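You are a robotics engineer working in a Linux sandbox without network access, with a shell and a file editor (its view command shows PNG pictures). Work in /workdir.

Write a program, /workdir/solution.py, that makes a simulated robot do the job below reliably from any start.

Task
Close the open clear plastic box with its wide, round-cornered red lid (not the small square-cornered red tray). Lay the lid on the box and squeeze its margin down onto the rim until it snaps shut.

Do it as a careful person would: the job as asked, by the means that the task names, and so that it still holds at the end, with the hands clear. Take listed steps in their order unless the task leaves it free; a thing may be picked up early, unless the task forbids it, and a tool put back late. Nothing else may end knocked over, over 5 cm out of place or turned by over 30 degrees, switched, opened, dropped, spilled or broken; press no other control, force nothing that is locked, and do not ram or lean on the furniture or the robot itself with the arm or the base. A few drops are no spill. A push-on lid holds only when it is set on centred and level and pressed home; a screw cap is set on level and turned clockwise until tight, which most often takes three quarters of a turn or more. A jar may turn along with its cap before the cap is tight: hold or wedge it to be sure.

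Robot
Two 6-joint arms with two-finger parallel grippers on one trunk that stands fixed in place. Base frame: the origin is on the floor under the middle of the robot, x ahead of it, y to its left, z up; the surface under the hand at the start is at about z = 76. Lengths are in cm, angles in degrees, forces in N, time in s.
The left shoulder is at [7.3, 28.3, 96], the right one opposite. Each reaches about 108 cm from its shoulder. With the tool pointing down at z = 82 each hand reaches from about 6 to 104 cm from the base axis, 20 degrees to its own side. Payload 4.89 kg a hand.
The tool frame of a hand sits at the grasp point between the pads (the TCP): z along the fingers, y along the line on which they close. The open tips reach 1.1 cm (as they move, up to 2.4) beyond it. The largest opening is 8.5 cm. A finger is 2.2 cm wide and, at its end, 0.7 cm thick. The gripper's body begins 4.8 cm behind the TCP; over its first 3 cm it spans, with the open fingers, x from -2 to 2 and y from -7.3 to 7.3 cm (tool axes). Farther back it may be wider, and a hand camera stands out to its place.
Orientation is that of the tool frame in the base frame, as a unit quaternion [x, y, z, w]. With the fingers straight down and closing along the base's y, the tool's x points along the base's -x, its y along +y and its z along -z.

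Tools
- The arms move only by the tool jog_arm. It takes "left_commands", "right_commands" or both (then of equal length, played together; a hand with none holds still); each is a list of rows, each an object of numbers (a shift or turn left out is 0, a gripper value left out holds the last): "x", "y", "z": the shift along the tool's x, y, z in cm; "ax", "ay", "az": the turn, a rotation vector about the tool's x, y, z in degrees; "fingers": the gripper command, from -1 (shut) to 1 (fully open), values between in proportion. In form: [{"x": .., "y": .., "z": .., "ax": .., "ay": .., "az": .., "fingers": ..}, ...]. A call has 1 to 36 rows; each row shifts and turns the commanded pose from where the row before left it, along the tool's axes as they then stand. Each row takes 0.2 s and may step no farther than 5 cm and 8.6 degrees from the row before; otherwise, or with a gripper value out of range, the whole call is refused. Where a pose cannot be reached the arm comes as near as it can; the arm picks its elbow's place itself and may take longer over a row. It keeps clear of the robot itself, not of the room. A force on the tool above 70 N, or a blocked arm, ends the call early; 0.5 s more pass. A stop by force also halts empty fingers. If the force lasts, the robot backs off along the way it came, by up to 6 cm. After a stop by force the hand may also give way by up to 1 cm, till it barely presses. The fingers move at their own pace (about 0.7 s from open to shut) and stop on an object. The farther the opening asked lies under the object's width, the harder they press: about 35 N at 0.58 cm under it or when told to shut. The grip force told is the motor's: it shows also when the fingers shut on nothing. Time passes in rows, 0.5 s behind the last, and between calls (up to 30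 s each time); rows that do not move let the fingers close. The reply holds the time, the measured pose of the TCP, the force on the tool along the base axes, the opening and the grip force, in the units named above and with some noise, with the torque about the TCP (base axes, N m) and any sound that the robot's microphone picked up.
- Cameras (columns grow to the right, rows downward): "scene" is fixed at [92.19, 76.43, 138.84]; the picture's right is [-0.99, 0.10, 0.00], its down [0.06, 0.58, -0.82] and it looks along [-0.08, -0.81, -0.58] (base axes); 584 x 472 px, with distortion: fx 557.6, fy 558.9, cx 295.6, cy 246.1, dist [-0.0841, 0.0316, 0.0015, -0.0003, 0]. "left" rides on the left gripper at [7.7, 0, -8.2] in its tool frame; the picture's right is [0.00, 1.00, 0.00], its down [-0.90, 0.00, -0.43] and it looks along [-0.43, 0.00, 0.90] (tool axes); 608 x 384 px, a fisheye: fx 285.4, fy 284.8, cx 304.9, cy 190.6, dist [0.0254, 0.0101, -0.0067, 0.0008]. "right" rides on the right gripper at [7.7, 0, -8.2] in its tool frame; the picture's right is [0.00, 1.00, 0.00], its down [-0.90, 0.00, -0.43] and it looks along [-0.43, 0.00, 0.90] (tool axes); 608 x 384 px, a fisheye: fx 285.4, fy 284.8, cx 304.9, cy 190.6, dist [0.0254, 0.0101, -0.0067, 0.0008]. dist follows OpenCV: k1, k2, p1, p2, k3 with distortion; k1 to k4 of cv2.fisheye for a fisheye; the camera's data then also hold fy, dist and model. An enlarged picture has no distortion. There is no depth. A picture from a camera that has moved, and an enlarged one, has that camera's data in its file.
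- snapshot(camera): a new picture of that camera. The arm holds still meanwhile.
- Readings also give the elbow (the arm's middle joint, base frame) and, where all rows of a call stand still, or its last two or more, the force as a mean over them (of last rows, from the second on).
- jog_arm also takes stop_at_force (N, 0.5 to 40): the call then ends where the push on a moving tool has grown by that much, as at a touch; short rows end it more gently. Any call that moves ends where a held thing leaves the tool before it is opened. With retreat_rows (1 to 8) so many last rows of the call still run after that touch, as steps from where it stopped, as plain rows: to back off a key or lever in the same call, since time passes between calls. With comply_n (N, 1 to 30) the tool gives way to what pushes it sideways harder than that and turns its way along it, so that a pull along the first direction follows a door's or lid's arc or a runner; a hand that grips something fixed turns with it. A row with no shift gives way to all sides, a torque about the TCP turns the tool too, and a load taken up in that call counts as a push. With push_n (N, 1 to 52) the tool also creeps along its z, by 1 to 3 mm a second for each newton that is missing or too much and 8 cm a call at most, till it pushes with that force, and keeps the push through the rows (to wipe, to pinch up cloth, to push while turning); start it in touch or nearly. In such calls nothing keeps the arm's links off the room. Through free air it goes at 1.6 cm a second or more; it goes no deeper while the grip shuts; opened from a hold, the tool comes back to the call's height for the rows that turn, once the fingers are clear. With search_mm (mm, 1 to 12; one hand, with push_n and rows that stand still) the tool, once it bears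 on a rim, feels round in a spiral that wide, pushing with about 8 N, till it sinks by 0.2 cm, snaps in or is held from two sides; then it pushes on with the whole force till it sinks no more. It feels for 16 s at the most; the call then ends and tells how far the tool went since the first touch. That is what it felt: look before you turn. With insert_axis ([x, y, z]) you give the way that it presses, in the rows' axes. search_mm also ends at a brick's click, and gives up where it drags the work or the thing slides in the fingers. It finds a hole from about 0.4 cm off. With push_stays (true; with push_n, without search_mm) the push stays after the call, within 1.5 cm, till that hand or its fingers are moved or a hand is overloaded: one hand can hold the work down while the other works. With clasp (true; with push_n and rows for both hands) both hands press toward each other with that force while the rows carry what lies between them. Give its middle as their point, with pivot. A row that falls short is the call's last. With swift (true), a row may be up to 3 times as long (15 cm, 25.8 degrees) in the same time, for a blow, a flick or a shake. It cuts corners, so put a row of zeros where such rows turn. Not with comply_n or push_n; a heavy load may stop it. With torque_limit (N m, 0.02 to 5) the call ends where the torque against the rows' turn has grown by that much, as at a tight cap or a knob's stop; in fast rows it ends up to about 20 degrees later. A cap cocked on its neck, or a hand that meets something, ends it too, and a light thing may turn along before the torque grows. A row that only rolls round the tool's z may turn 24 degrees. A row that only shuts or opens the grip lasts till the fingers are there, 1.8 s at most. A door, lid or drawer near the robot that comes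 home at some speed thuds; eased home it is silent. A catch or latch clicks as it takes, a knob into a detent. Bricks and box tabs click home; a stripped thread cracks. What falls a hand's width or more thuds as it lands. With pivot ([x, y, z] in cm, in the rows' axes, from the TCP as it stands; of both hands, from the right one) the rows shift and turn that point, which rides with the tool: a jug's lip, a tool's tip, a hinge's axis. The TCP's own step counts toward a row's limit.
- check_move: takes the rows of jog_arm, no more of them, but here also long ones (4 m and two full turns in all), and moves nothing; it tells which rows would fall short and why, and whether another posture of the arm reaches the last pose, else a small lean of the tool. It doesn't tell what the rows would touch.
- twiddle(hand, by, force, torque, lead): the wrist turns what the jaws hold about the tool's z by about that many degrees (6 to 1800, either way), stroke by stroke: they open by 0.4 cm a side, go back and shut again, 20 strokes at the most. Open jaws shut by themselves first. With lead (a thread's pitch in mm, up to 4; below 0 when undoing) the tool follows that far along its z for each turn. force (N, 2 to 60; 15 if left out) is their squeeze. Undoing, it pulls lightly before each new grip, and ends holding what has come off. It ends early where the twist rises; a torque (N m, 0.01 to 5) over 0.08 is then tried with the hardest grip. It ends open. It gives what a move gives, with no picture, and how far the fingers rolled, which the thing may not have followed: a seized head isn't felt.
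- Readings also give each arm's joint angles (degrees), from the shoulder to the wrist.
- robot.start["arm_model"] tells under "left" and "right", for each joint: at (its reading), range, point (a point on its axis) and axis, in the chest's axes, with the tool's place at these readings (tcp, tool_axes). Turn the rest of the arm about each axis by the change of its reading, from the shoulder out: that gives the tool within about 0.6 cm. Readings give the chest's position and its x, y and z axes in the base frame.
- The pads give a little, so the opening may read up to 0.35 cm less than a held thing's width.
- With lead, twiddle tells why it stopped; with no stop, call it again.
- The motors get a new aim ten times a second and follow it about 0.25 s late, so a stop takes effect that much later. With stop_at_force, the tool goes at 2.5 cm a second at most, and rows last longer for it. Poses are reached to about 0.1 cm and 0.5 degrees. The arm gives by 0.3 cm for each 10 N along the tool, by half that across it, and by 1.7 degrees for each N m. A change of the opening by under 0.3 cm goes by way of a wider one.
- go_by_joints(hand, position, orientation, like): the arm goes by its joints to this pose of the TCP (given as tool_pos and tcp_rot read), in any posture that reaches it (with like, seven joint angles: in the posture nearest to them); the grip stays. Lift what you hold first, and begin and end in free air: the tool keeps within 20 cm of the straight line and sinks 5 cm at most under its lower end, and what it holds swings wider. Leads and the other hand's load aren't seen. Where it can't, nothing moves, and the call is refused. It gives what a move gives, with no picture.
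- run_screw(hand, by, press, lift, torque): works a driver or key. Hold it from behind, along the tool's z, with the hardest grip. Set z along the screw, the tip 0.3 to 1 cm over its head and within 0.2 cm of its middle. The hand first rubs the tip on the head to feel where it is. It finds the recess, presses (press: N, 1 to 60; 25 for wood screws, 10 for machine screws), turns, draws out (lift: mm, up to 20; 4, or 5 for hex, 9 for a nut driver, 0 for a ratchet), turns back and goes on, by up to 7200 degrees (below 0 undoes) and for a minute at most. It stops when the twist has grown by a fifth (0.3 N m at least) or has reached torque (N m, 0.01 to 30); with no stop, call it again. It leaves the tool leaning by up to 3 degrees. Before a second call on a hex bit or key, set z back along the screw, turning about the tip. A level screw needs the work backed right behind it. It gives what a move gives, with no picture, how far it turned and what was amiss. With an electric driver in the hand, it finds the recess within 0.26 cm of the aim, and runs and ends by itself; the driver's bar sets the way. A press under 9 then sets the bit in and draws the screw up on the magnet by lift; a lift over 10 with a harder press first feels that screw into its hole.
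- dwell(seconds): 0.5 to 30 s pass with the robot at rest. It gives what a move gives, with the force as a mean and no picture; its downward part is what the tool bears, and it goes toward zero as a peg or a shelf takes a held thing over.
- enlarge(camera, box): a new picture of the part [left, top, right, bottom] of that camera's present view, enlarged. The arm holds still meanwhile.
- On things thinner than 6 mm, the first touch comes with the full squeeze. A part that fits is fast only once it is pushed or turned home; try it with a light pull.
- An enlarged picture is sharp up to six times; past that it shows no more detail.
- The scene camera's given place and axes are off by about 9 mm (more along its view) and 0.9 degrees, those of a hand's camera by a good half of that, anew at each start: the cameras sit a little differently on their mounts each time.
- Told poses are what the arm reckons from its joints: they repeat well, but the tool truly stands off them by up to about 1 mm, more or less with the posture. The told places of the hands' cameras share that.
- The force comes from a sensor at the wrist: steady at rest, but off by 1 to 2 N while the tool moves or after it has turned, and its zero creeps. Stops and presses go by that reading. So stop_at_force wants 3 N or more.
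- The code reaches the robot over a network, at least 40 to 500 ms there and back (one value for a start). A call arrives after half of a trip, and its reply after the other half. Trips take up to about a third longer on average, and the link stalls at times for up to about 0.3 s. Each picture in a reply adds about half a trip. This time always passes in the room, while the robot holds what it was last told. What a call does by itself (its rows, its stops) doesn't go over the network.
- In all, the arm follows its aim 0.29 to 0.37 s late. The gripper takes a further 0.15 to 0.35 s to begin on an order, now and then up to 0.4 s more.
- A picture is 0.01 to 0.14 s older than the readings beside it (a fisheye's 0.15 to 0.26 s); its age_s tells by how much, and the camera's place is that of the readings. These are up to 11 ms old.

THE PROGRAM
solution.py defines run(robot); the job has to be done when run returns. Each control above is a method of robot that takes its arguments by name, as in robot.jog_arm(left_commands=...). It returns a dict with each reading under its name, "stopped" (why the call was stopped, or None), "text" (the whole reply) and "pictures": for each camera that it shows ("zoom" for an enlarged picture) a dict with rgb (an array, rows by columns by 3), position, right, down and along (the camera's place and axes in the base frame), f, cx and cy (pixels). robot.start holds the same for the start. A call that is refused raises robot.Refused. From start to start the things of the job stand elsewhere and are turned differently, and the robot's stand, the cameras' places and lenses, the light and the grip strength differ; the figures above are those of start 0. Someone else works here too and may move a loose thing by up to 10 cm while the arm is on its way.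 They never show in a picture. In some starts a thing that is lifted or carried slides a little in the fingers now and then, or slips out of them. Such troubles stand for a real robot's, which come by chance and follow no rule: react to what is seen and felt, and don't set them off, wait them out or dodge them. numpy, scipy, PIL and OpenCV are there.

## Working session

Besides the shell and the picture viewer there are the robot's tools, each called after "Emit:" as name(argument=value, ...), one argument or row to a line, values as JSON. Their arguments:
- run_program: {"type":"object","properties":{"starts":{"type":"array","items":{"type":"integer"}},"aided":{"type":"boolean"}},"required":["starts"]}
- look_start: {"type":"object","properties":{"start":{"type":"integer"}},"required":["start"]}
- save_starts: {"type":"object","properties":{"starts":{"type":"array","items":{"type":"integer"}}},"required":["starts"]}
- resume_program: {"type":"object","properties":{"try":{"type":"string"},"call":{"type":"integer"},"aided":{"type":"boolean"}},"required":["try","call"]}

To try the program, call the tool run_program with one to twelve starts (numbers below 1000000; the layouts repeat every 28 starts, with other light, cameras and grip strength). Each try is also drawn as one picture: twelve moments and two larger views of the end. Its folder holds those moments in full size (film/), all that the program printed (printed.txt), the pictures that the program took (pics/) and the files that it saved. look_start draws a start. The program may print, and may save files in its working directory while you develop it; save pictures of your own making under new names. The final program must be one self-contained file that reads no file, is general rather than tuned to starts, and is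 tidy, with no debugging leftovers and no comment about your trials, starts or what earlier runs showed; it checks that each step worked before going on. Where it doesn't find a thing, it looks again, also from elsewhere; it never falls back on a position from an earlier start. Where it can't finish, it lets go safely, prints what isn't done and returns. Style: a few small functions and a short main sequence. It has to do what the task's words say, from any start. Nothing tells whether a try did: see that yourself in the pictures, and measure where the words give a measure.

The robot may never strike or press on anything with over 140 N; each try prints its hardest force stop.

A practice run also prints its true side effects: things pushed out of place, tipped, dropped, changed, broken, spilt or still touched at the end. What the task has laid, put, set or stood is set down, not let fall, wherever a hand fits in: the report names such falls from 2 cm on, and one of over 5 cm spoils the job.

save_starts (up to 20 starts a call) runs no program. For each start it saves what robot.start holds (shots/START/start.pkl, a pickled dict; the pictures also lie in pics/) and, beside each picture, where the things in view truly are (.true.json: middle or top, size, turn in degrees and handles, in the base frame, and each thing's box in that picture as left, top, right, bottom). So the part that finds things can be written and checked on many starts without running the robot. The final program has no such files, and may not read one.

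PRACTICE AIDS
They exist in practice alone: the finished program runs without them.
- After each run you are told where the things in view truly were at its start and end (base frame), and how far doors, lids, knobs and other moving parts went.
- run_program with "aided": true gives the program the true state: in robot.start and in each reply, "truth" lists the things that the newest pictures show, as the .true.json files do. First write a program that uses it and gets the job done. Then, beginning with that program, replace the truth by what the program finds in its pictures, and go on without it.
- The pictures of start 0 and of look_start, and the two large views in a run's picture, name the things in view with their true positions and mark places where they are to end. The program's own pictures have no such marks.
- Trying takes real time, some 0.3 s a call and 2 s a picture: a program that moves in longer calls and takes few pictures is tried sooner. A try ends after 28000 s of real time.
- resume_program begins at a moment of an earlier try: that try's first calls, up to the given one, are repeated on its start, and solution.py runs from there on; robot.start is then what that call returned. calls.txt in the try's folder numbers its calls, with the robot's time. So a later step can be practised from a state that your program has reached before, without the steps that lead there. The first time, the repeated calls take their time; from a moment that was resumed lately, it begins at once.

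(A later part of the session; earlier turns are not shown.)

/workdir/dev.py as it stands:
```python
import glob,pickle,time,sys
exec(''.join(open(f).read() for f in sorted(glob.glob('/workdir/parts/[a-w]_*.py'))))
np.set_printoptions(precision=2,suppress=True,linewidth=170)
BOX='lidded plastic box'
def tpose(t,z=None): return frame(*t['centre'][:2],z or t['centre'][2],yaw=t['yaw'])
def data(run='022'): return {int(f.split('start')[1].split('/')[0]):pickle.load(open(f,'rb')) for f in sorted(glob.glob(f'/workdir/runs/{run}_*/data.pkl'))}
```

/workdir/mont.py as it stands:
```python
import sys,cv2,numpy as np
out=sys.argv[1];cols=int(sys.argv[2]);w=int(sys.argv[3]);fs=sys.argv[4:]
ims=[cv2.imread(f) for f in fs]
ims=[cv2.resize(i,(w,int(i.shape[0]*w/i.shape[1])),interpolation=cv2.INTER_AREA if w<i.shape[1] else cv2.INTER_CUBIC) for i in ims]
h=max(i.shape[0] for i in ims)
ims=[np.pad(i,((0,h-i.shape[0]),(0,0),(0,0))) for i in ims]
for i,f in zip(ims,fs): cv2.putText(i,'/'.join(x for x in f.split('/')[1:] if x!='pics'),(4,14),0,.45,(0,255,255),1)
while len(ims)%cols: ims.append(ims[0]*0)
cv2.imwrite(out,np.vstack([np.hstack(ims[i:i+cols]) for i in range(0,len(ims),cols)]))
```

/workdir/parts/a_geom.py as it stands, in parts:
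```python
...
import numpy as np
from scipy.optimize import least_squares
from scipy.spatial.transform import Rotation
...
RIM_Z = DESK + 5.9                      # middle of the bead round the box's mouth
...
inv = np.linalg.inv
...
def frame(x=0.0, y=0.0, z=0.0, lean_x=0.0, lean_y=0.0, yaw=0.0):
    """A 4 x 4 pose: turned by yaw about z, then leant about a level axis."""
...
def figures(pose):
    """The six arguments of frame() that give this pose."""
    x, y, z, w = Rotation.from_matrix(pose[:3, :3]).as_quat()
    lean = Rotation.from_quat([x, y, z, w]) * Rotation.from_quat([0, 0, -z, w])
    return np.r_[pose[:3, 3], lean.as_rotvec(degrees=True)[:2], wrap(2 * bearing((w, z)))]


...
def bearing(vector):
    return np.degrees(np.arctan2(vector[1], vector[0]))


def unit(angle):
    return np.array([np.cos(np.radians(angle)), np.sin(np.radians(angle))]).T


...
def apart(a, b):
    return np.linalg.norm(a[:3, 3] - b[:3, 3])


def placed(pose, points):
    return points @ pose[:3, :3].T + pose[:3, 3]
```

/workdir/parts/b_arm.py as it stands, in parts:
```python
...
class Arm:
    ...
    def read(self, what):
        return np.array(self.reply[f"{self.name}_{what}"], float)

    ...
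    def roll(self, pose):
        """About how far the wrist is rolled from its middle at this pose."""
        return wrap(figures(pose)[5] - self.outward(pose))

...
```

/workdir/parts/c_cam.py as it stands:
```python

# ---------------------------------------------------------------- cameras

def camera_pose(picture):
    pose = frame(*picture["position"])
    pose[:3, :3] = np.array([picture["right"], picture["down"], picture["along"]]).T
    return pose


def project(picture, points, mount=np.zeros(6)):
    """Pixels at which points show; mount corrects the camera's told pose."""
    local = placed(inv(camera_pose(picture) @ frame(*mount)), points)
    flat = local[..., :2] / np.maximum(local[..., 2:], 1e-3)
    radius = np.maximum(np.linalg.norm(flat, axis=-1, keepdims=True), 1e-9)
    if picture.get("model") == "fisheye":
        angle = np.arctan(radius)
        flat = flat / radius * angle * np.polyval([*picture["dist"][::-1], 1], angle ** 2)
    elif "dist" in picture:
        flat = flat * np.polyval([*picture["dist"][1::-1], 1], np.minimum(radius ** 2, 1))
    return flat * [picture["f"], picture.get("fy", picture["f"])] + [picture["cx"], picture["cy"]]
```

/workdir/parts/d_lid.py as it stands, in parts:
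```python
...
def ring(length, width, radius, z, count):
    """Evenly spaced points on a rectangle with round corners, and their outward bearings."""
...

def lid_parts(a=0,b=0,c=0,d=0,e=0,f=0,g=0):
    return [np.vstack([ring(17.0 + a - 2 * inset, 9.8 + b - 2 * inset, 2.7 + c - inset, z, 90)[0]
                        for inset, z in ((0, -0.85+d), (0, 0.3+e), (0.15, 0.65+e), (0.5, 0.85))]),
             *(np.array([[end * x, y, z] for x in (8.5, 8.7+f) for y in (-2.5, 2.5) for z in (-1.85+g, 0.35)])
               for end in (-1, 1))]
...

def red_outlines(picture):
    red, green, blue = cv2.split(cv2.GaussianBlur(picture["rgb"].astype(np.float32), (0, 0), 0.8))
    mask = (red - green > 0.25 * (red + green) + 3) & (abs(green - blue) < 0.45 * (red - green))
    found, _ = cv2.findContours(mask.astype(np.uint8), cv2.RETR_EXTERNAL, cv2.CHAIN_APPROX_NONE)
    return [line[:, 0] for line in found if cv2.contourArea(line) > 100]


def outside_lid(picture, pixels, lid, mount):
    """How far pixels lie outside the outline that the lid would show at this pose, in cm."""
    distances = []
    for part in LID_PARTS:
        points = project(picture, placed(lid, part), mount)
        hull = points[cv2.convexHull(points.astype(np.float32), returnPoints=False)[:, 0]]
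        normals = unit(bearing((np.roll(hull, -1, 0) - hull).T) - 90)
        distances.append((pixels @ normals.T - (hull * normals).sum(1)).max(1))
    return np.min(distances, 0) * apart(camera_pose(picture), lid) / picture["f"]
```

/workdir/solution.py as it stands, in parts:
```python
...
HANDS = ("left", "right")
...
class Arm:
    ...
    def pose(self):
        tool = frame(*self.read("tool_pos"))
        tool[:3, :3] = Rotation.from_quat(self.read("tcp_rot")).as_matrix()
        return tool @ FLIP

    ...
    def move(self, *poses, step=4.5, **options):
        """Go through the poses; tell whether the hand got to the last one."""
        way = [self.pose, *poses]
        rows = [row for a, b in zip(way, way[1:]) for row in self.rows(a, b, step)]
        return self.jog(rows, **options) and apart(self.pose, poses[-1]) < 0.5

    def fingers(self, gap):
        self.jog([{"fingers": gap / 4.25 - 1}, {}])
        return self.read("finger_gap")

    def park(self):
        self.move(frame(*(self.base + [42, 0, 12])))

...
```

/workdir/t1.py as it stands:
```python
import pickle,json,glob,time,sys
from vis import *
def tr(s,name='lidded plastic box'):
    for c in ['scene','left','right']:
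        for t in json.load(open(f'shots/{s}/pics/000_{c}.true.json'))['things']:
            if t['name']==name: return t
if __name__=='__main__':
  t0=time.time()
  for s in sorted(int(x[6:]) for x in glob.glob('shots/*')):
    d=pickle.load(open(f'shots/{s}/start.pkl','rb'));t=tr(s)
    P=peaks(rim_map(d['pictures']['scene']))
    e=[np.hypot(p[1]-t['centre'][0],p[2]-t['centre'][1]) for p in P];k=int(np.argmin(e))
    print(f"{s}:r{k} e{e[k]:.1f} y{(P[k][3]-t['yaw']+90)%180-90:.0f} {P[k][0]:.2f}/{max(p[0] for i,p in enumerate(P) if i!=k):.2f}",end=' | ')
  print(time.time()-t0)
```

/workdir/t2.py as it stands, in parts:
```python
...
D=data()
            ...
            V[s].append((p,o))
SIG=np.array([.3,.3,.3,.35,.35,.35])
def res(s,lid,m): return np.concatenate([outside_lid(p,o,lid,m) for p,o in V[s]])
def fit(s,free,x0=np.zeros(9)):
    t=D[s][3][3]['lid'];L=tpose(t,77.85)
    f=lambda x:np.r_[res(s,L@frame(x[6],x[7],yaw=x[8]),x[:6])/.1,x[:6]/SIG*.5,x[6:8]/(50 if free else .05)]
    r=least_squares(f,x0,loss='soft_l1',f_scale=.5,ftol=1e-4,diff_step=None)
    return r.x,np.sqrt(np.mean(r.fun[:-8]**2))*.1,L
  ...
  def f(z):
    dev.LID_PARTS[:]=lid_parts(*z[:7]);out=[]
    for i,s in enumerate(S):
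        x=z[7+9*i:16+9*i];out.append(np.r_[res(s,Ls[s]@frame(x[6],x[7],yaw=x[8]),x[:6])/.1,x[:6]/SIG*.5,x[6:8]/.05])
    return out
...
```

View /workdir/my/m.png

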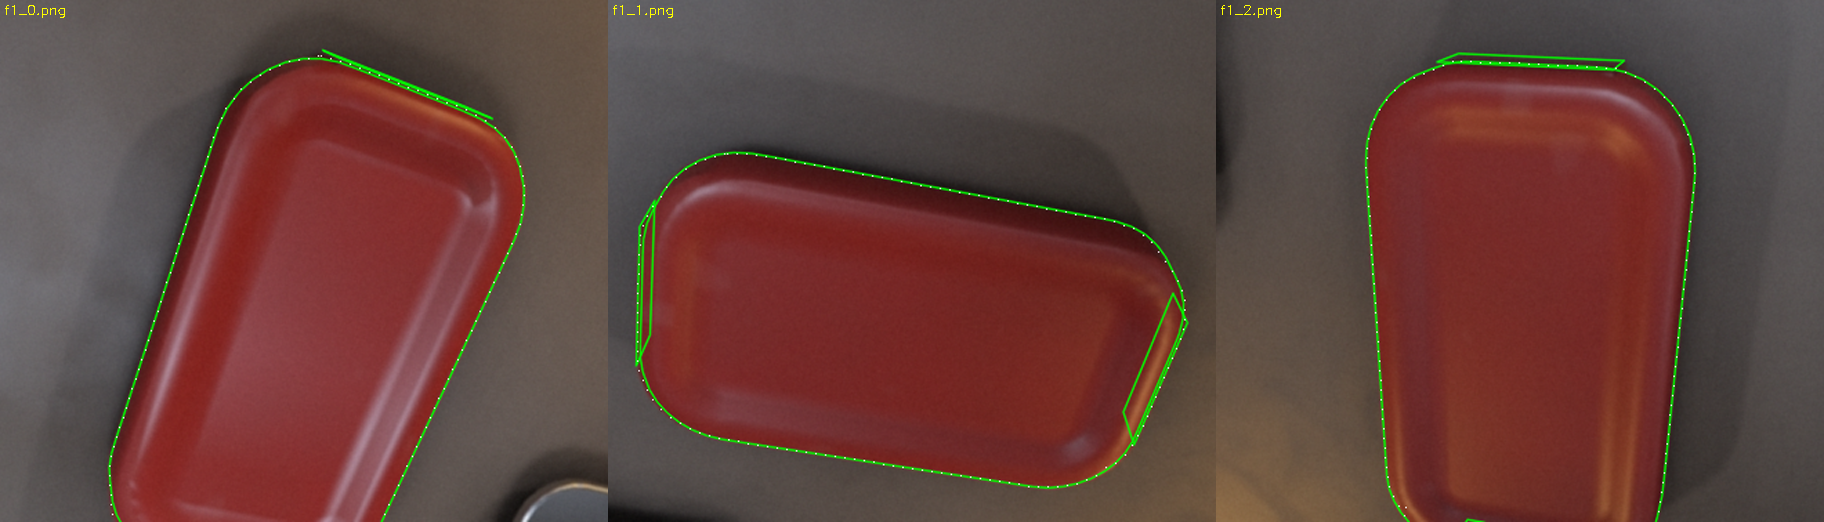

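```bash
cd /workdir && python3 - <<'E'
import re
s=open('parts/d_lid.py').read()
a=s.index('def lid_parts');b=s.index('def red_outlines')
s=s[:a]+'''LID_SHAPE = np.vstack([ring(16.78 - 2 * inset, 9.74 - 2 * inset, 2.95 - inset, z, 90)[0]
                       for inset, z in ((0, -0.88), (0, 0.38), (0.15, 0.72), (0.5, 0.85))])


'''+s[b:]
a=s.index('    distances = []')
s=s[:a]+'''    points = project(picture, placed(lid, LID_SHAPE), mount)
    hull = points[cv2.convexHull(points.astype(np.float32), returnPoints=False)[:, 0]]
    normals = unit(bearing((np.roll(hull, -1, 0) - hull).T) - 90)
    distances = (pixels @ normals.T - (hull * normals).sum(1)).max(1)
    return distances * apart(camera_pose(picture), lid) / picture["f"]

'''
open('parts/d_lid.py','w').write(s)
E
sed -i 's/SIG=np.array(\[.3,.3,.3,/SIG=np.array([.3,.3,.8,/' t2.py
cat > t3.py <<'E'
from t2 import *
M={s:fit(s,True)[0] for s in D};pickle.dump(M,open('my/M.pkl','wb'))
rows=[];tops=[]
for s,d in D.items():
    print(s,M[s])
    row=[]
    for tag,c,p,T in d:
        if tag!=BOX: continue
        pts,out=ring(16.2,9.0,2.5,0,200);off=np.arange(-1.6,1,.04)
        P=pts[None]+off[:,None,None]*np.c_[unit(out),0*out][None]
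        uv=project(p,placed(tpose(T[BOX],RIM_Z),P),M[s][:6]).astype(np.float32)
        im=cv2.remap(p['rgb'][...,::-1].copy(),uv,None,cv2.INTER_LINEAR).astype(np.float32)
        im=np.clip((im-np.median(im,0))*8+128,0,255)
        row.append(np.pad(cv2.resize(im,(600,len(off))),((3,3),(3,3),(0,0))))
        if s in(15,39): cv2.imwrite(f'my/b{s}_{len(row)}.png',p['rgb'][200:,50:560,::-1])
    rows.append(np.hstack(row))
cv2.imwrite('my/u.png',np.vstack(rows))
E
python3 t3.py;python3 mont.py my/m.png 3 600 my/b15_?.png my/b39_?.png
```

```text
1 [-0.04 -0.54  0.05 -0.33 -0.43 -0.15  0.03  0.12  0.13]
11 [-0.26 -0.2   0.74 -0.38 -0.04 -0.23 -0.2  -0.02  0.21]
14 [-0.26 -0.37  0.42 -0.41 -0.15  1.41 -0.08 -0.05 -1.5 ]
15 [ 0.11 -0.56  0.21  0.1   0.51  0.07 -0.02  0.1  -0.18]
26 [ 0.07 -0.3   1.06 -0.4  -0.43  1.31  0.1   0.18 -1.1 ]
3 [ 0.11 -0.46  0.22 -0.4  -0.58 -0.56  0.2  -0.02 -0.09]
39 [-0.33  0.34 -0.79 -0.28  0.07  0.14 -0.08  0.13 -0.2 ]
49 [ 0.19 -0.75 -0.13 -0.23 -0.2   0.58 -0.13  0.2  -0.29]
7 [ 0.42 -0.16  1.46 -0.29 -0.02 -0.08  0.04  0.1  -0.05]
9 [-0.01 -0.09 -0.53 -0.03  0.34 -0.03 -0.09  0.06  0.32][ WARN:0@2.227] global loadsave.cpp:1063 imwrite_ Unsupported depth image for selected encoder is fallbacked to CV_8U.
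```

View /workdir/my/u.png

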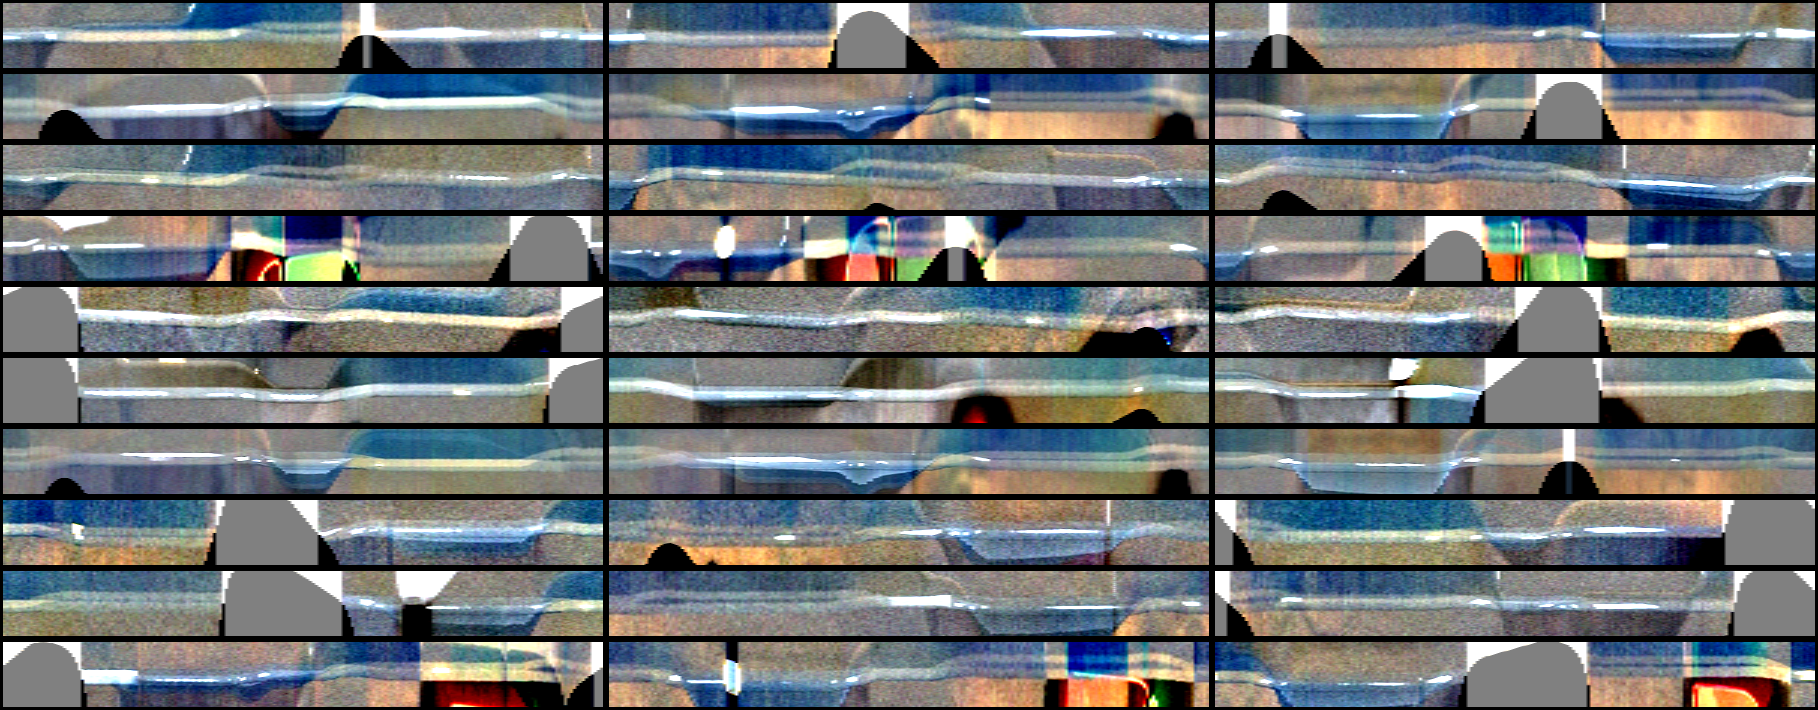

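View /workdir/my/m.png

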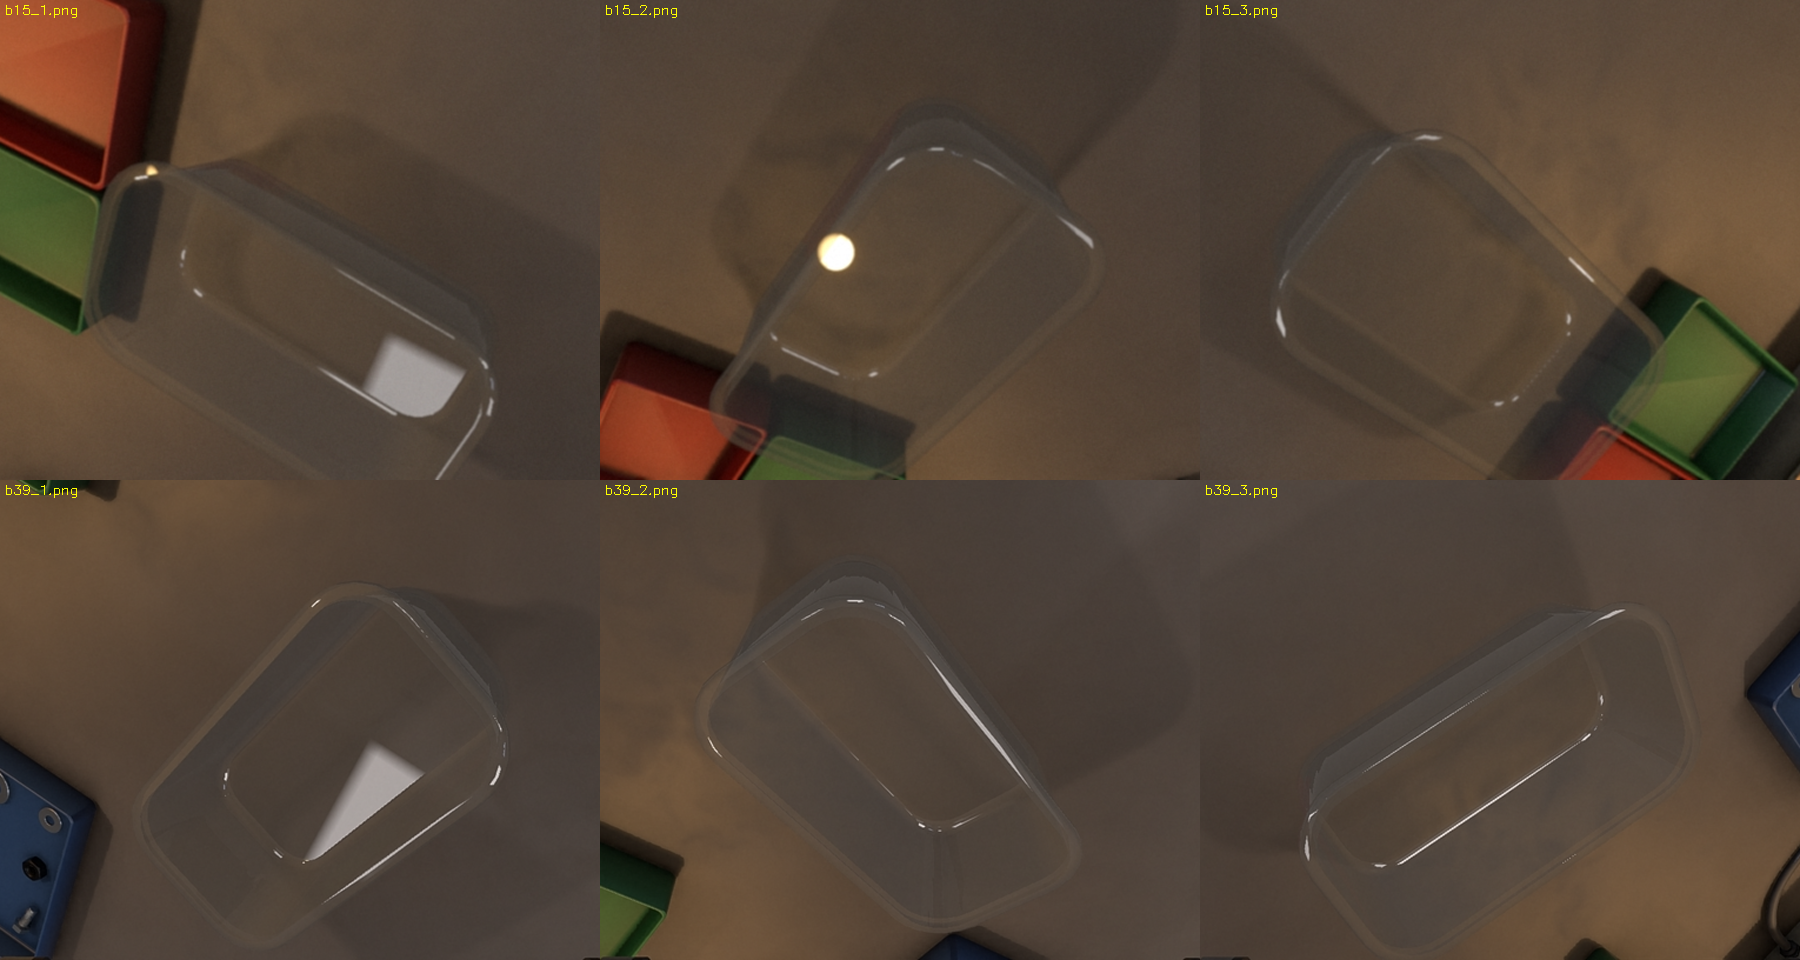

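```bash
cd /workdir && sed -i 's/from scipy.optimize import least_squares/from scipy.ndimage import gaussian_filter, map_coordinates\nfrom scipy.optimize import least_squares, minimize/' parts/a_geom.py && cat >> parts/c_cam.py <<'E'

def top_view(picture, centre, half, cell, mount=np.zeros(3)):
    """The picture as it lies on a level square round centre, in cells of that size."""
    steps = np.arange(-half, half, cell)
    grid = np.stack(np.meshgrid(steps, steps, 0), -1)[:, :, 0] + centre
    pixels = project(picture, grid, mount).astype(np.float32)
    return cv2.remap(cv2.GaussianBlur(picture["rgb"].astype(np.float32), (0, 0), 0.6), pixels, None, cv2.INTER_LINEAR)

E
cat > parts/e_box.py <<'E'

# ---------------------------------------------------------------- seeing the box

RIM, RIM_OUT = ring(15.75, 8.55, 2.3, 0, 240)
PAR=dict(k=2.0,w=0.17,e=0.5)

def ridges(top, width):
    """Thin bright lines as complex numbers: the size says how clear, the angle is twice the normal's."""
    grey = np.log(top.mean(2) + 20)
    xx, xy, yy, x, y = (gaussian_filter(grey, width, order, truncate=6) for order in ((0, 2), (1, 1), (2, 0), (0, 1), (1, 0)))
    line = yy - xx - 2j * xy
    height = np.maximum(np.minimum(-xx - yy, abs(line)) - PAR['e'] * np.hypot(x, y) / width, 0)
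    noise = np.median(abs(line[top[..., 0] > 0]))
    return line / (abs(line) + 1e-9) * height / (height + PAR['k'] * noise)


def rim_matches(picture, centre, half, cell, mount=np.zeros(3), count=1):
    """The best places for the box's rim in a square round centre, as (score, pose)."""
    centre = np.r_[centre[:2], RIM_Z]
    lines = ridges(top_view(picture, centre, half, cell, mount), max(PAR['w'] / cell, 1))
    layers = np.dstack([lines.real, lines.imag]).astype(np.float32)
    reach = int(9 / cell)

    def rim_at(x, y, yaw):
        return placed(frame(x, y, yaw=yaw), RIM).T[1::-1] / cell, np.exp(2j * np.radians(RIM_OUT + yaw))

    def misfit(values):
        cells, normals = rim_at(*values)
        return -(map_coordinates(lines, cells, order=1) / normals).real.mean()

    maps = []
    for yaw in range(0, 180, 3):
        cells, normals = rim_at(0, 0, yaw)
        pattern = np.zeros((2 * reach + 1, 2 * reach + 1, 2), np.float32)
        np.add.at(pattern, tuple(cells.round().astype(int) + reach), np.c_[normals.real, normals.imag])
        maps.append(cv2.matchTemplate(layers, pattern, cv2.TM_CCORR))
    best, turn, found = np.max(maps, 0), 3 * np.argmax(maps, 0), []
    for _ in range(count):
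        column, row = cv2.minMaxLoc(best)[3]
        cv2.circle(best, (column, row), reach // 2, -1, -1)
        first = np.array([(column + reach) * cell, (row + reach) * cell, turn[row, column]])
        fit = minimize(misfit, first, method="Nelder-Mead",
                       options={"initial_simplex": first + np.eye(4, 3) * [cell, cell, 1], "xatol": 0.01})
        found.append((-fit.fun, frame(*(centre + [*fit.x[:2] - half, 0]), yaw=fit.x[2])))
    return found

E
cat > t4.py <<'E'
from t2 import *
def fit3(s):
    L=tpose(D[s][3][3]['lid'],77.85)
    r=least_squares(lambda x:np.r_[res(s,L@frame(x[3],x[4],yaw=x[5]),x[:3]),x[:3]*.05],np.zeros(6),loss='soft_l1',f_scale=.05)
    return r.x
def err(P,t): 
    e=figures(inv(tpose(t,RIM_Z))@P);return np.array([e[0],e[1],(e[5]+90)%180-90])
if __name__=='__main__':
 for s,d in D.items():
    m=fit3(s);print(s,m,end='\n    ')
    for tag,c,p,T in d:
        if tag!=BOX: continue
        t0=time.time();F=rim_matches(p,np.array(T[BOX]['centre']),18,.1,m[:3],2)
        print(f'{F[0][0]:.2f}/{F[1][0]:.2f}',err(F[0][1],T[BOX]),end=' ')
    print(round(time.time()-t0,1),end='\n    ')
    for tag,c,p,T in d:
        if tag!='over': continue
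        t0=time.time();F=rim_matches(p,np.array([85,0]),60,.25,count=4)
        e=[np.hypot(*err(f[1],T[BOX])[:2]) for f in F];k=np.argmin(e)
        print(c,f'r{k} e{e[k]:.1f} {F[k][0]:.2f}/{max(f[0] for i,f in enumerate(F) if i!=k):.2f}',end=' | ')
    print(round(time.time()-t0,1))
E
python3 t4.py
```

```text
1 [-0.27 -0.37  0.06  0.02  0.12  0.13]
    0.49/0.40 [-0.06  0.05 -0.2 ] 0.46/0.38 [-0.04  0.16 -0.64] 0.41/0.41 [ 6.35 -5.04 63.  ] 0.7
    left r0 e20.9 0.37/0.37 | right r0 e19.4 0.33/0.34 | scene r0 e1.7 0.63/0.40 | 2.3
11 [-0.29 -0.01  0.75 -0.2  -0.02  0.  ]
    0.49/0.38 [0.26 0.16 0.62] 0.36/0.37 [-0.39 -7.99 53.88] 0.39/0.38 [ -4.25   1.36 -42.42] 0.7
    left r0 e40.5 0.42/0.38 | right r0 e49.5 0.30/0.31 | scene r0 e2.3 0.51/0.38 | 2.3
14 [-0.28 -0.16  0.42 -0.07 -0.05 -0.08]
    0.48/0.38 [-0.15  0.02  0.15] 0.46/0.36 [-0.04 -0.1   0.11] 0.40/0.39 [-0.07 -0.19 -0.59] 0.7
    left r0 e40.2 0.37/0.31 | right r1 e42.9 0.35/0.36 | scene r0 e1.0 0.68/0.43 | 1.9
15 [ 0.38 -0.62  0.22 -0.01  0.1  -0.25]
    0.38/0.36 [ 4.35  1.9  39.93] 0.34/0.35 [  0.61  -6.87 -55.49] 0.37/0.38 [  7.88   1.39 -57.32] 0.5
    left r0 e30.9 0.38/0.34 | right r0 e14.4 0.36/0.36 | scene r0 e0.4 0.43/0.39 | 1.5
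26 [-0.09 -0.09  1.04  0.11  0.18  0.29]
    0.40/0.38 [ 0.52 -8.27  3.4 ] 0.43/0.35 [-0.17 -0.2   0.56] 0.45/0.36 [-0.21 -0.16  0.04] 0.5
    left r1 e27.8 0.31/0.33 | right r3 e38.3 0.34/0.37 | scene r1 e1.0 0.36/0.39 | 1.6
3 [-0.21 -0.26  0.23  0.19 -0.02 -0.45]
    0.57/0.40 [-0.11  0.06 -0.32] 0.54/0.34 [-0.3   0.1  -0.54] 0.54/0.41 [-0.31  0.05  0.71] 0.5
    left r1 e0.4 0.40/0.40 | right r0 e1.5 0.50/0.37 | scene r1 e1.2 0.43/0.59 | 1.9
39 [-0.28  0.49 -0.79 -0.08  0.13 -0.1 ]
    0.43/0.38 [ 0.11 -0.02  0.3 ] 0.52/0.36 [-0.03 -0.09 -0.31] 0.40/0.38 [ -5.27   0.95 -43.18] 0.5
    left r1 e37.3 0.34/0.43 | right r3 e48.1 0.30/0.31 | scene r3 e40.6 0.34/0.41 | 2.0
49 [ 0.1  -0.63 -0.13 -0.13  0.21  0.34]
    0.41/0.41 [ -2.31  -7.73 -29.7 ] 0.38/0.32 [0.11 0.13 1.01] 0.53/0.39 [0.   0.1  0.31] 0.6
    left r3 e16.6 0.34/0.34 | right r3 e29.7 0.30/0.32 | scene r1 e3.3 0.45/0.46 | 1.8
7 [ 0.41 -0.01  1.46  0.04  0.1  -0.12]
    0.40/0.40 [ -0.82  -7.73 -20.51] 0.41/0.33 [0.21 0.04 0.09] 0.47/0.40 [ 0.15 -0.13 -0.7 ] 0.5
    left r0 e40.9 0.36/0.33 | right r0 e25.8 0.35/0.35 | scene r0 e1.0 0.64/0.40 | 2.0
9 [ 0.17 -0.08 -0.53 -0.09  0.06  0.17]
    0.46/0.38 [ 0.18  0.07 -1.52] 0.31/0.30 [-7.96 -0.57 87.13] 0.36/0.36 [ 0.32  8.31 14.12] 0.6
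    left r0 e20.5 0.36/0.35 | right r3 e22.3 0.31/0.37 | scene r0 e0.8 0.59/0.39 | 2.0
```

```bash
cd /workdir && cat > t5.py <<'E'
from t4 import *
ims=[]
for s,i,cell,half in((1,8,.1,18),(39,0,.25,45),(39,2,.25,45)):
    tag,c,p,T=D[s][i];top=top_view(p,np.r_[T[BOX]['centre'][:2],RIM_Z],half,cell)
    l=ridges(top,max(PAR['w']/cell,1));print(abs(l).mean(),l.mean())
    h=cv2.cvtColor(np.dstack([np.degrees(np.angle(l))%360/2,0*l.real+160,abs(l)*255]).astype(np.uint8),cv2.COLOR_HSV2BGR)
    ims.append(np.vstack([np.clip(top[...,::-1]*1.5,0,255).astype(np.uint8),h]))
cv2.imwrite('my/m.png',cv2.resize(np.hstack(ims),None,fx=1.4,fy=1.4))
E
python3 t5.py
```

```text
0.054129645 (-0.0037958066+0.0030730811j)
0.07559135 (-0.011400206-0.00377445j)
0.04280366 (0.005860382-0.00046047964j)
```

View /workdir/my/m.png

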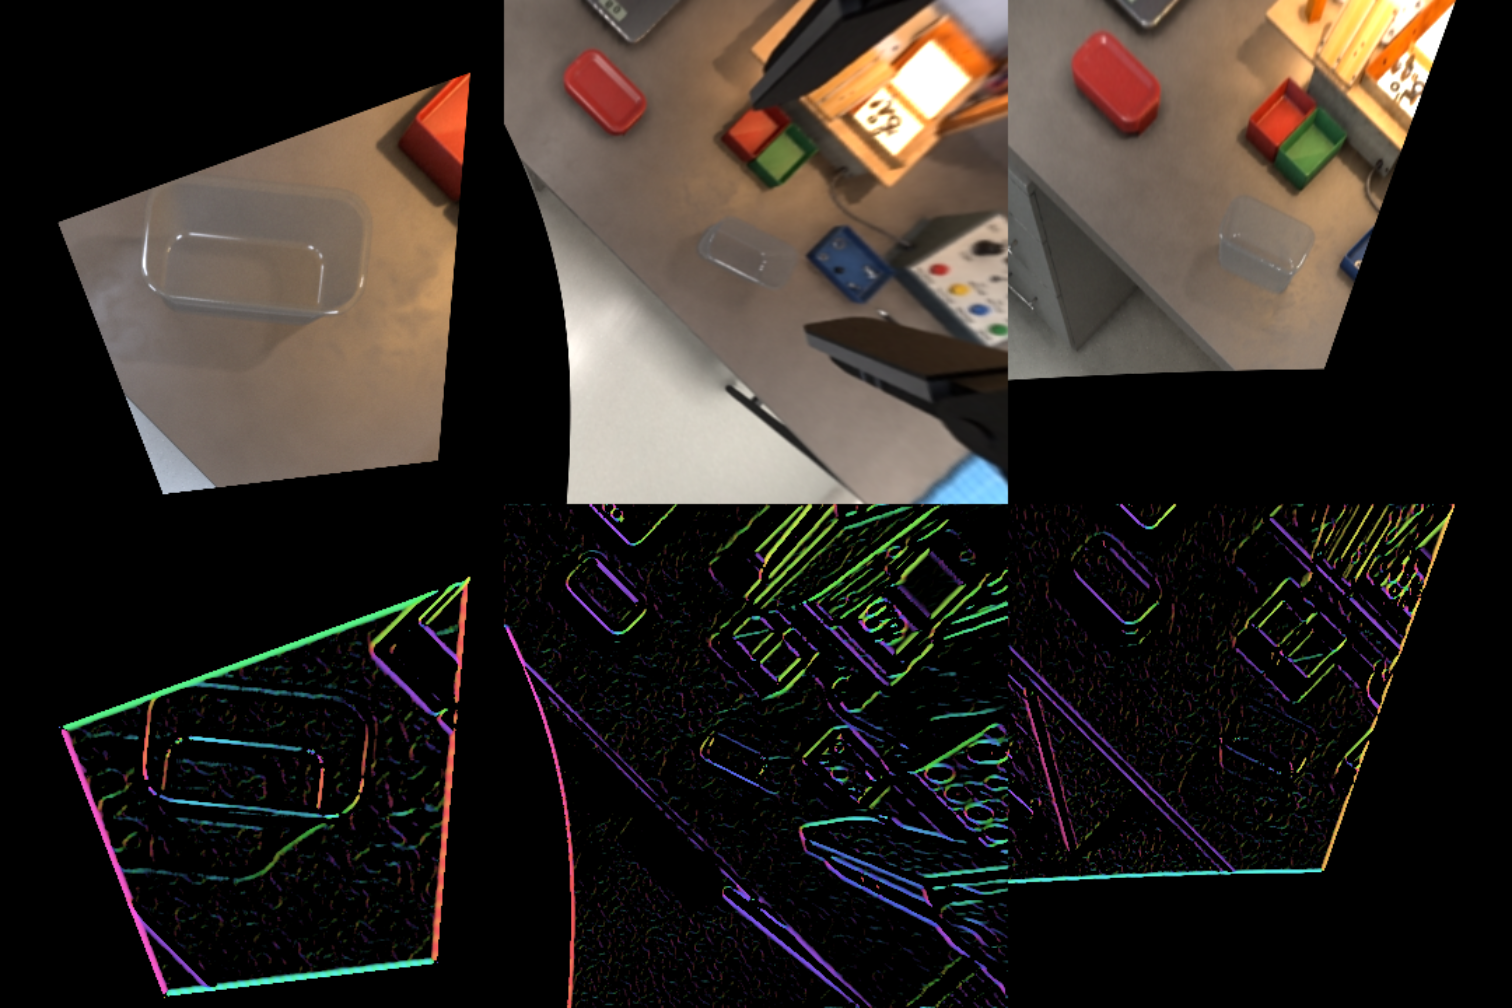

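```bash
cd /workdir && python3 - <<'E'
s=open('parts/e_box.py').read()
a=s.index('PAR=dict');b=s.index('def rim_matches')
s=s[:a]+'''PAR=dict(k=1.0,w=0.17,e=0.3,t=0.3)

def ridges(top, cell):
    """Thin bright lines clear of opaque things, as complex numbers whose angle is twice the normal's."""
    top, width = np.log(top + 20), max(PAR['w'] / cell, 1)
    xx, xy, yy, x, y = (gaussian_filter(top.mean(2), width, order, truncate=6)
                        for order in ((0, 2), (1, 1), (2, 0), (0, 1), (1, 0)))
    patch = np.ones((int(0.75 / cell) * 2 + 1,) * 2)
    calm = cv2.morphologyEx(cv2.morphologyEx(top, cv2.MORPH_OPEN, patch), cv2.MORPH_GRADIENT, patch).max(2) < PAR['t']
    line = yy - xx - 2j * xy
    height = np.maximum(np.minimum(-xx - yy, abs(line)) - PAR['e'] * np.hypot(x, y) / width, 0)
    noise = np.median(np.r_[abs(line[top[..., 0] > 3]), 1])
    return calm * line / (abs(line) + 1e-9) * height / (height + PAR['k'] * noise + 1e-9)


'''+s[b:]
s=s.replace("max(PAR['w'] / cell, 1))\n    layers","cell)\n    layers")
open('parts/e_box.py','w').write(s)
E
python3 t4.py; cat > t6.py <<'E'
from dev import *
from t1 import tr
R=[]
for s in sorted(int(x[6:]) for x in glob.glob('shots/*')):
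    p=pickle.load(open(f'shots/{s}/start.pkl','rb'))['pictures']['scene'];t=tr(s)
    F=rim_matches(p,np.array([70,0]),70,.25,count=4)
    e=[apart(f[1],tpose(t,RIM_Z)) for f in F];k=np.argmin(e)
    if k or e[k]>5: print(f'{s}: r{k} e{e[k]:.1f} {F[k][0]:.2f}/{F[0][0]:.2f}',F[0][1][:2,3],end=' | ')
E
python3 t6.py
```

```text
1 [-0.27 -0.37  0.06  0.02  0.12  0.13]
    0.60/0.36 [-0.05  0.03  0.17] 0.55/0.32 [-0.07  0.12  0.17] 0.44/0.23 [-0.17  0.05 -0.07] 0.8
    left r0 e0.4 0.32/0.29 | right r1 e40.0 0.28/0.29 | scene r0 e1.7 0.69/0.29 | 2.0
11 [-0.29 -0.01  0.75 -0.2  -0.02  0.  ]
    0.62/0.26 [0.24 0.14 0.75] 0.41/0.24 [-0.42  0.09  0.23] 0.39/0.26 [-0.09  0.19 -0.17] 0.8
    left r0 e0.5 0.43/0.32 | right r1 e47.1 0.24/0.29 | scene r3 e0.3 0.38/0.66 | 2.3
14 [-0.28 -0.16  0.42 -0.07 -0.05 -0.08]
    0.65/0.30 [-0.15  0.01  0.11] 0.62/0.25 [-0.03 -0.1  -0.01] 0.48/0.27 [-0.07 -0.2  -0.9 ] 0.8
    left r0 e0.2 0.40/0.25 | right r1 e45.7 0.39/0.39 | scene r2 e1.0 0.80/0.80 | 2.4
15 [ 0.38 -0.62  0.22 -0.01  0.1  -0.25]
    0.35/0.20 [-0.18 -0.17  1.15] 0.44/0.36 [ 7.05  3.8  -0.44] 0.36/0.24 [ 0.06 -0.12  0.65] 0.7
    left r3 e20.7 0.22/0.26 | right r3 e0.5 0.32/0.38 | scene r0 e0.6 0.47/0.33 | 2.4
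26 [-0.09 -0.09  1.04  0.11  0.18  0.29]
    0.44/0.24 [0.22 0.04 1.04] 0.47/0.28 [ 0.2  -0.16 -1.33] 0.50/0.27 [-0.22 -0.16 -0.21] 0.8
    left r2 e0.3 0.28/0.27 | right r2 e43.1 0.20/0.28 | scene r0 e1.1 0.55/0.31 | 2.0
3 [-0.21 -0.26  0.23  0.19 -0.02 -0.45]
    0.66/0.32 [-0.1   0.06 -0.15] 0.63/0.29 [-0.18  0.09 -0.18] 0.60/0.34 [-0.29  0.04  0.93] 0.7
    left r0 e0.4 0.50/0.30 | right r0 e1.5 0.55/0.37 | scene r0 e1.1 0.49/0.31 | 2.2
39 [-0.28  0.49 -0.79 -0.08  0.13 -0.1 ]
    0.55/0.26 [ 0.06 -0.11 -0.29] 0.61/0.29 [-0.03 -0.08 -0.41] 0.46/0.28 [-0.13 -0.01 -0.17] 0.7
    left r0 e0.5 0.30/0.27 | right r1 e47.7 0.23/0.29 | scene r3 e3.2 0.27/0.29 | 2.0
49 [ 0.1  -0.63 -0.13 -0.13  0.21  0.34]
    0.50/0.23 [-0.27  0.22  0.25] 0.41/0.27 [0.09 0.14 1.16] 0.60/0.35 [-0.01  0.09  0.3 ] 0.7
    left r3 e18.1 0.25/0.26 | right r1 e26.2 0.25/0.29 | scene r1 e0.6 0.37/0.56 | 1.8
7 [ 0.41 -0.01  1.46  0.04  0.1  -0.12]
    0.49/0.24 [ 0.01 -0.01 -0.48] 0.54/0.25 [0.19 0.03 0.2 ] 0.57/0.32 [ 0.13 -0.11 -0.44] 0.5
    left r0 e38.5 0.25/0.24 | right r2 e1.2 0.29/0.34 | scene r0 e1.0 0.78/0.78 | 1.7
9 [ 0.17 -0.08 -0.53 -0.09  0.06  0.17]
    0.37/0.23 [ 0.19  0.04 -2.09] 0.27/0.21 [ 0.18  0.17 -0.85] 0.24/0.19 [-0.09  0.99  1.22] 0.5
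    left r3 e17.4 0.25/0.27 | right r3 e28.5 0.23/0.34 | scene r0 e0.8 0.74/0.40 | 1.8
6: r1 e2.0 0.28/0.61 [100.71  28.33] | 13: r2 e1.4 0.68/0.68 [99.38 15.62] | 20: r3 e0.4 0.77/0.77 [103.3   29.69] | 21: r2 e1.9 0.73/0.73 [92.09  1.42] | 49: r1 e0.6 0.38/0.53 [93.04  3.87] | 54: r3 e20.4 0.24/0.29 [51.87 38.97] | 
```

```bash
cd /workdir && cat > parts/x_capture.py <<'E'
BOX='lidded plastic box'
def run(robot):
    arms={h:Arm(robot,h) for h in HANDS};a=arms['left'];f=open('log.txt','w')
    arms['right'].park()
    T={}
    def see():
        a.reply=robot.dwell(seconds=.5)
        for t in a.reply['truth']: T[t['name']]=t
    def near(t,z):
        return max((frame(*t['centre'][:2],z,yaw=t['yaw']+k)@frame(-9.2,0,.65) for k in(0,180)),key=a.spare)
    def rel():
        b,l=T[BOX],T['lid'];e=figures(inv(frame(*b['centre'],yaw=b['yaw']))@frame(*l['centre'],yaw=l['yaw']))
        return f"z {l['centre'][2]} tilt {l['tilt']} rel {e[0]:.1f} {e[1]:.1f} {(e[5]+90)%180-90:.0f} box {b['centre'][:2]} {b['yaw']} {b['tilt']}"
    up=lambda p,h: frame(z=h)@p
    tests=[(0,0,0),(.3,0,0),(-.3,0,0),(0,.3,0),(0,0,2),(.5,0,0),(-.5,0,0),(0,-.5,0),(0,0,-4),(0,.8,0),(-.8,0,0),(.8,0,0)]
    robot.snapshot(camera='scene')
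    for k in range(24):
        if not tests: break
        see();g=near(T['lid'],T['lid']['centre'][2])
        if T['lid']['tilt']>15: break
        a.fingers(8.5);a.move(up(g,8));a.move(g,stop_at_force=6);a.fingers(6);gap=a.fingers(0)
        see();held=inv(a.pose)@frame(*T['lid']['centre'],yaw=T['lid']['yaw'])
        dx,dy,dw=tests[0]
        goal=near(T[BOX],82.1)@frame(9.2+dx,dy,yaw=dw)@frame(-9.35)
        ok=a.move(up(g,86.3-g[2,3]),up(goal,3.5))
        if not ok or a.read('finger_gap')<4.8: see();print('lost',gap,rel(),file=f,flush=True);continue
        see();goal=near(T[BOX],82.1)@frame(9.2+dx,dy,yaw=dw)@frame(-9.35)
        a.move(up(goal,3.5),goal,stop_at_force=4);z=a.pose[2,3];st=a.reply['stopped']
        see();r1=rel()
        a.fingers(8.5);see()
        print(tests.pop(0),'held',np.round(figures(held)[[0,1,2,5]],1),'tcp',z,(st or '')[:22],'|',r1[:34],'|',rel(),file=f,flush=True)
        a.move(up(a.pose,6))
E
cat parts/[a-w]_*.py parts/x_capture.py > solution.py
```

```text
(no output)
```

Emit:
run_program(
  starts=[2,4,5],
  aided=true,
)

```text
start 2: the program crashed; ended at 3 s after 3 calls; force stops 0; side effects: none; picture: runs/023_start2/film.png
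truly, at the start (base frame, cm): lidded plastic box middle [95.8, 31.2, 79.0], turned 42.0 degrees; brass hex nut middle [69.3, -29.7, 78.5], turned -133.0 degrees; M8 thread gauge middle [69.3, -29.7, 77.7], turned -133.0 degrees; M6 thread gauge middle [63.6, -35.3, 77.7], turned -136.0 degrees; flat digital scale tare button middle [79.1, -21.8, 77.9], slid to -0.0 (shut 0.0, open 0.2); lid middle [81.3, -0.7, 77.8], turned -135.0 degrees; thin hex bolt middle [56.1, -42.9, 77.8], turned -135.0 degrees
truly, at the end (base frame, cm): lidded plastic box middle [95.8, 31.2, 79.0], turned 42.0 degrees; thick hex bolt middle [51.4, -47.6, 78.2], turned -135.0 degrees; thin hex bolt middle [56.1, -42.9, 77.8], turned -135.0 degrees; beech bolt stand middle [53.7, -45.2, 77.2], turned -135.0 degrees; marker pen middle [62.2, -48.1, 76.9], turned -127.0 degrees; M6 thread gauge middle [63.6, -35.3, 77.7], turned -136.0 degrees; brass hex nut middle [69.3, -29.7, 78.5], turned -133.0 degrees; M8 thread gauge middle [69.3, -29.7, 77.7], turned -133.0 degrees; white lens cloth middle [68.0, -64.9, 76.1], its own corners [[64.2, -57.4, 76.1], [64.3, -57.6, 76.2], [76.0, -66.8, 76.2], [75.9, -66.6, 76.1]], 54% lying open; bench sponge middle [80.6, -41.0, 77.6]
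truly, parts that move: flat digital scale tare button slides from 0 (shut) to 2 (open) mm: -0 at the start, -0 to -0 on the way, -0 at the end
Traceback (most recent call last):
  File "solution.py", line 260, in run
    see();g=near(T['lid'],T['lid']['centre'][2])
                 ~^^^^^^^
KeyError: 'lid'

start 4: the program crashed; ended at 3 s after 3 calls; force stops 0; side effects: none; picture: runs/023_start4/film.png
truly, at the start (base frame, cm): lidded plastic box middle [87.9, 15.6, 79.0], turned -168.0 degrees; brass hex nut middle [69.3, -36.8, 78.5], turned -133.0 degrees; M8 thread gauge middle [69.3, -36.8, 77.7], turned -133.0 degrees; flat digital scale tare button middle [79.1, -28.9, 77.9], slid to -0.0 (shut 0.0, open 0.2); M6 thread gauge middle [63.6, -42.4, 77.7], turned -136.0 degrees; flat digital scale middle [89.1, -31.1, 76.9], turned -135.0 degrees; bench sponge middle [80.6, -48.1, 77.6]; thin hex bolt middle [56.1, -50.0, 77.8], turned -135.0 degrees; lid middle [81.3, -7.8, 77.8], turned -135.0 degrees; marker pen middle [62.2, -55.2, 76.9], turned -127.0 degrees; beech bolt stand middle [53.7, -52.3, 77.2], turned -135.0 degrees; thick hex bolt middle [51.4, -54.7, 78.2], turned -135.0 degrees; glass cleaner bottle middle [89.1, -58.0, 87.2], turned -120.0 degrees
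truly, at the end (base frame, cm): lidded plastic box middle [87.9, 15.6, 79.0], turned -168.0 degrees; thin hex bolt middle [56.1, -50.0, 77.8], turned -135.0 degrees; thick hex bolt middle [51.4, -54.7, 78.2], turned -135.0 degrees; beech bolt stand middle [53.7, -52.3, 77.2], turned -135.0 degrees; M6 thread gauge middle [63.6, -42.4, 77.7], turned -136.0 degrees; brass hex nut middle [69.3, -36.8, 78.5], turned -133.0 degrees; marker pen middle [62.2, -55.2, 76.9], turned -127.0 degrees; M8 thread gauge middle [69.3, -36.8, 77.7], turned -133.0 degrees
truly, parts that move: flat digital scale tare button slides from 0 (shut) to 2 (open) mm: -0 at the start, -0 to -0 on the way, -0 at the end
Traceback (most recent call last):
  File "solution.py", line 260, in run
    see();g=near(T['lid'],T['lid']['centre'][2])
                 ~^^^^^^^
KeyError: 'lid'

start 5: the program crashed; ended at 4 s after 3 calls; force stops 0; side effects: none; picture: runs/023_start5/film.png
truly, at the start (base frame, cm): lidded plastic box middle [91.5, 19.4, 79.0], turned 166.0 degrees; lid middle [81.3, -7.8, 77.8], turned -135.0 degrees; brass hex nut middle [69.3, -36.8, 78.5], turned -133.0 degrees; M8 thread gauge middle [69.3, -36.8, 77.7], turned -133.0 degrees; flat digital scale tare button middle [79.1, -28.9, 77.9], slid to -0.0 (shut 0.0, open 0.2)
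truly, at the end (base frame, cm): lidded plastic box middle [91.5, 19.4, 79.0], turned 166.0 degrees; thin hex bolt middle [56.1, -50.0, 77.8], turned -135.0 degrees; thick hex bolt middle [51.4, -54.7, 78.2], turned -135.0 degrees; beech bolt stand middle [53.7, -52.3, 77.2], turned -135.0 degrees; M6 thread gauge middle [63.6, -42.4, 77.7], turned -136.0 degrees; brass hex nut middle [69.3, -36.8, 78.5], turned -133.0 degrees; marker pen middle [62.2, -55.1, 76.9], turned -127.0 degrees; M8 thread gauge middle [69.3, -36.8, 77.7], turned -133.0 degrees
truly, parts that move: flat digital scale tare button slides from 0 (shut) to 2 (open) mm: -0 at the start, -0 to -0 on the way, -0 at the end
Traceback (most recent call last):
  File "solution.py", line 260, in run
    see();g=near(T['lid'],T['lid']['centre'][2])
                 ~^^^^^^^
KeyError: 'lid'
```

```bash
cd /workdir && tail -n 30 runs/023*/log.txt
```

```text
==> runs/023_start2/log.txt <==

==> runs/023_start4/log.txt <==

==> runs/023_start5/log.txt <==
```

```bash
cd /workdir && sed -i "/robot.snapshot(camera='scene')/d" parts/x_capture.py && cat parts/[a-w]_*.py parts/x_capture.py > solution.py
```

```text
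(no output)
```

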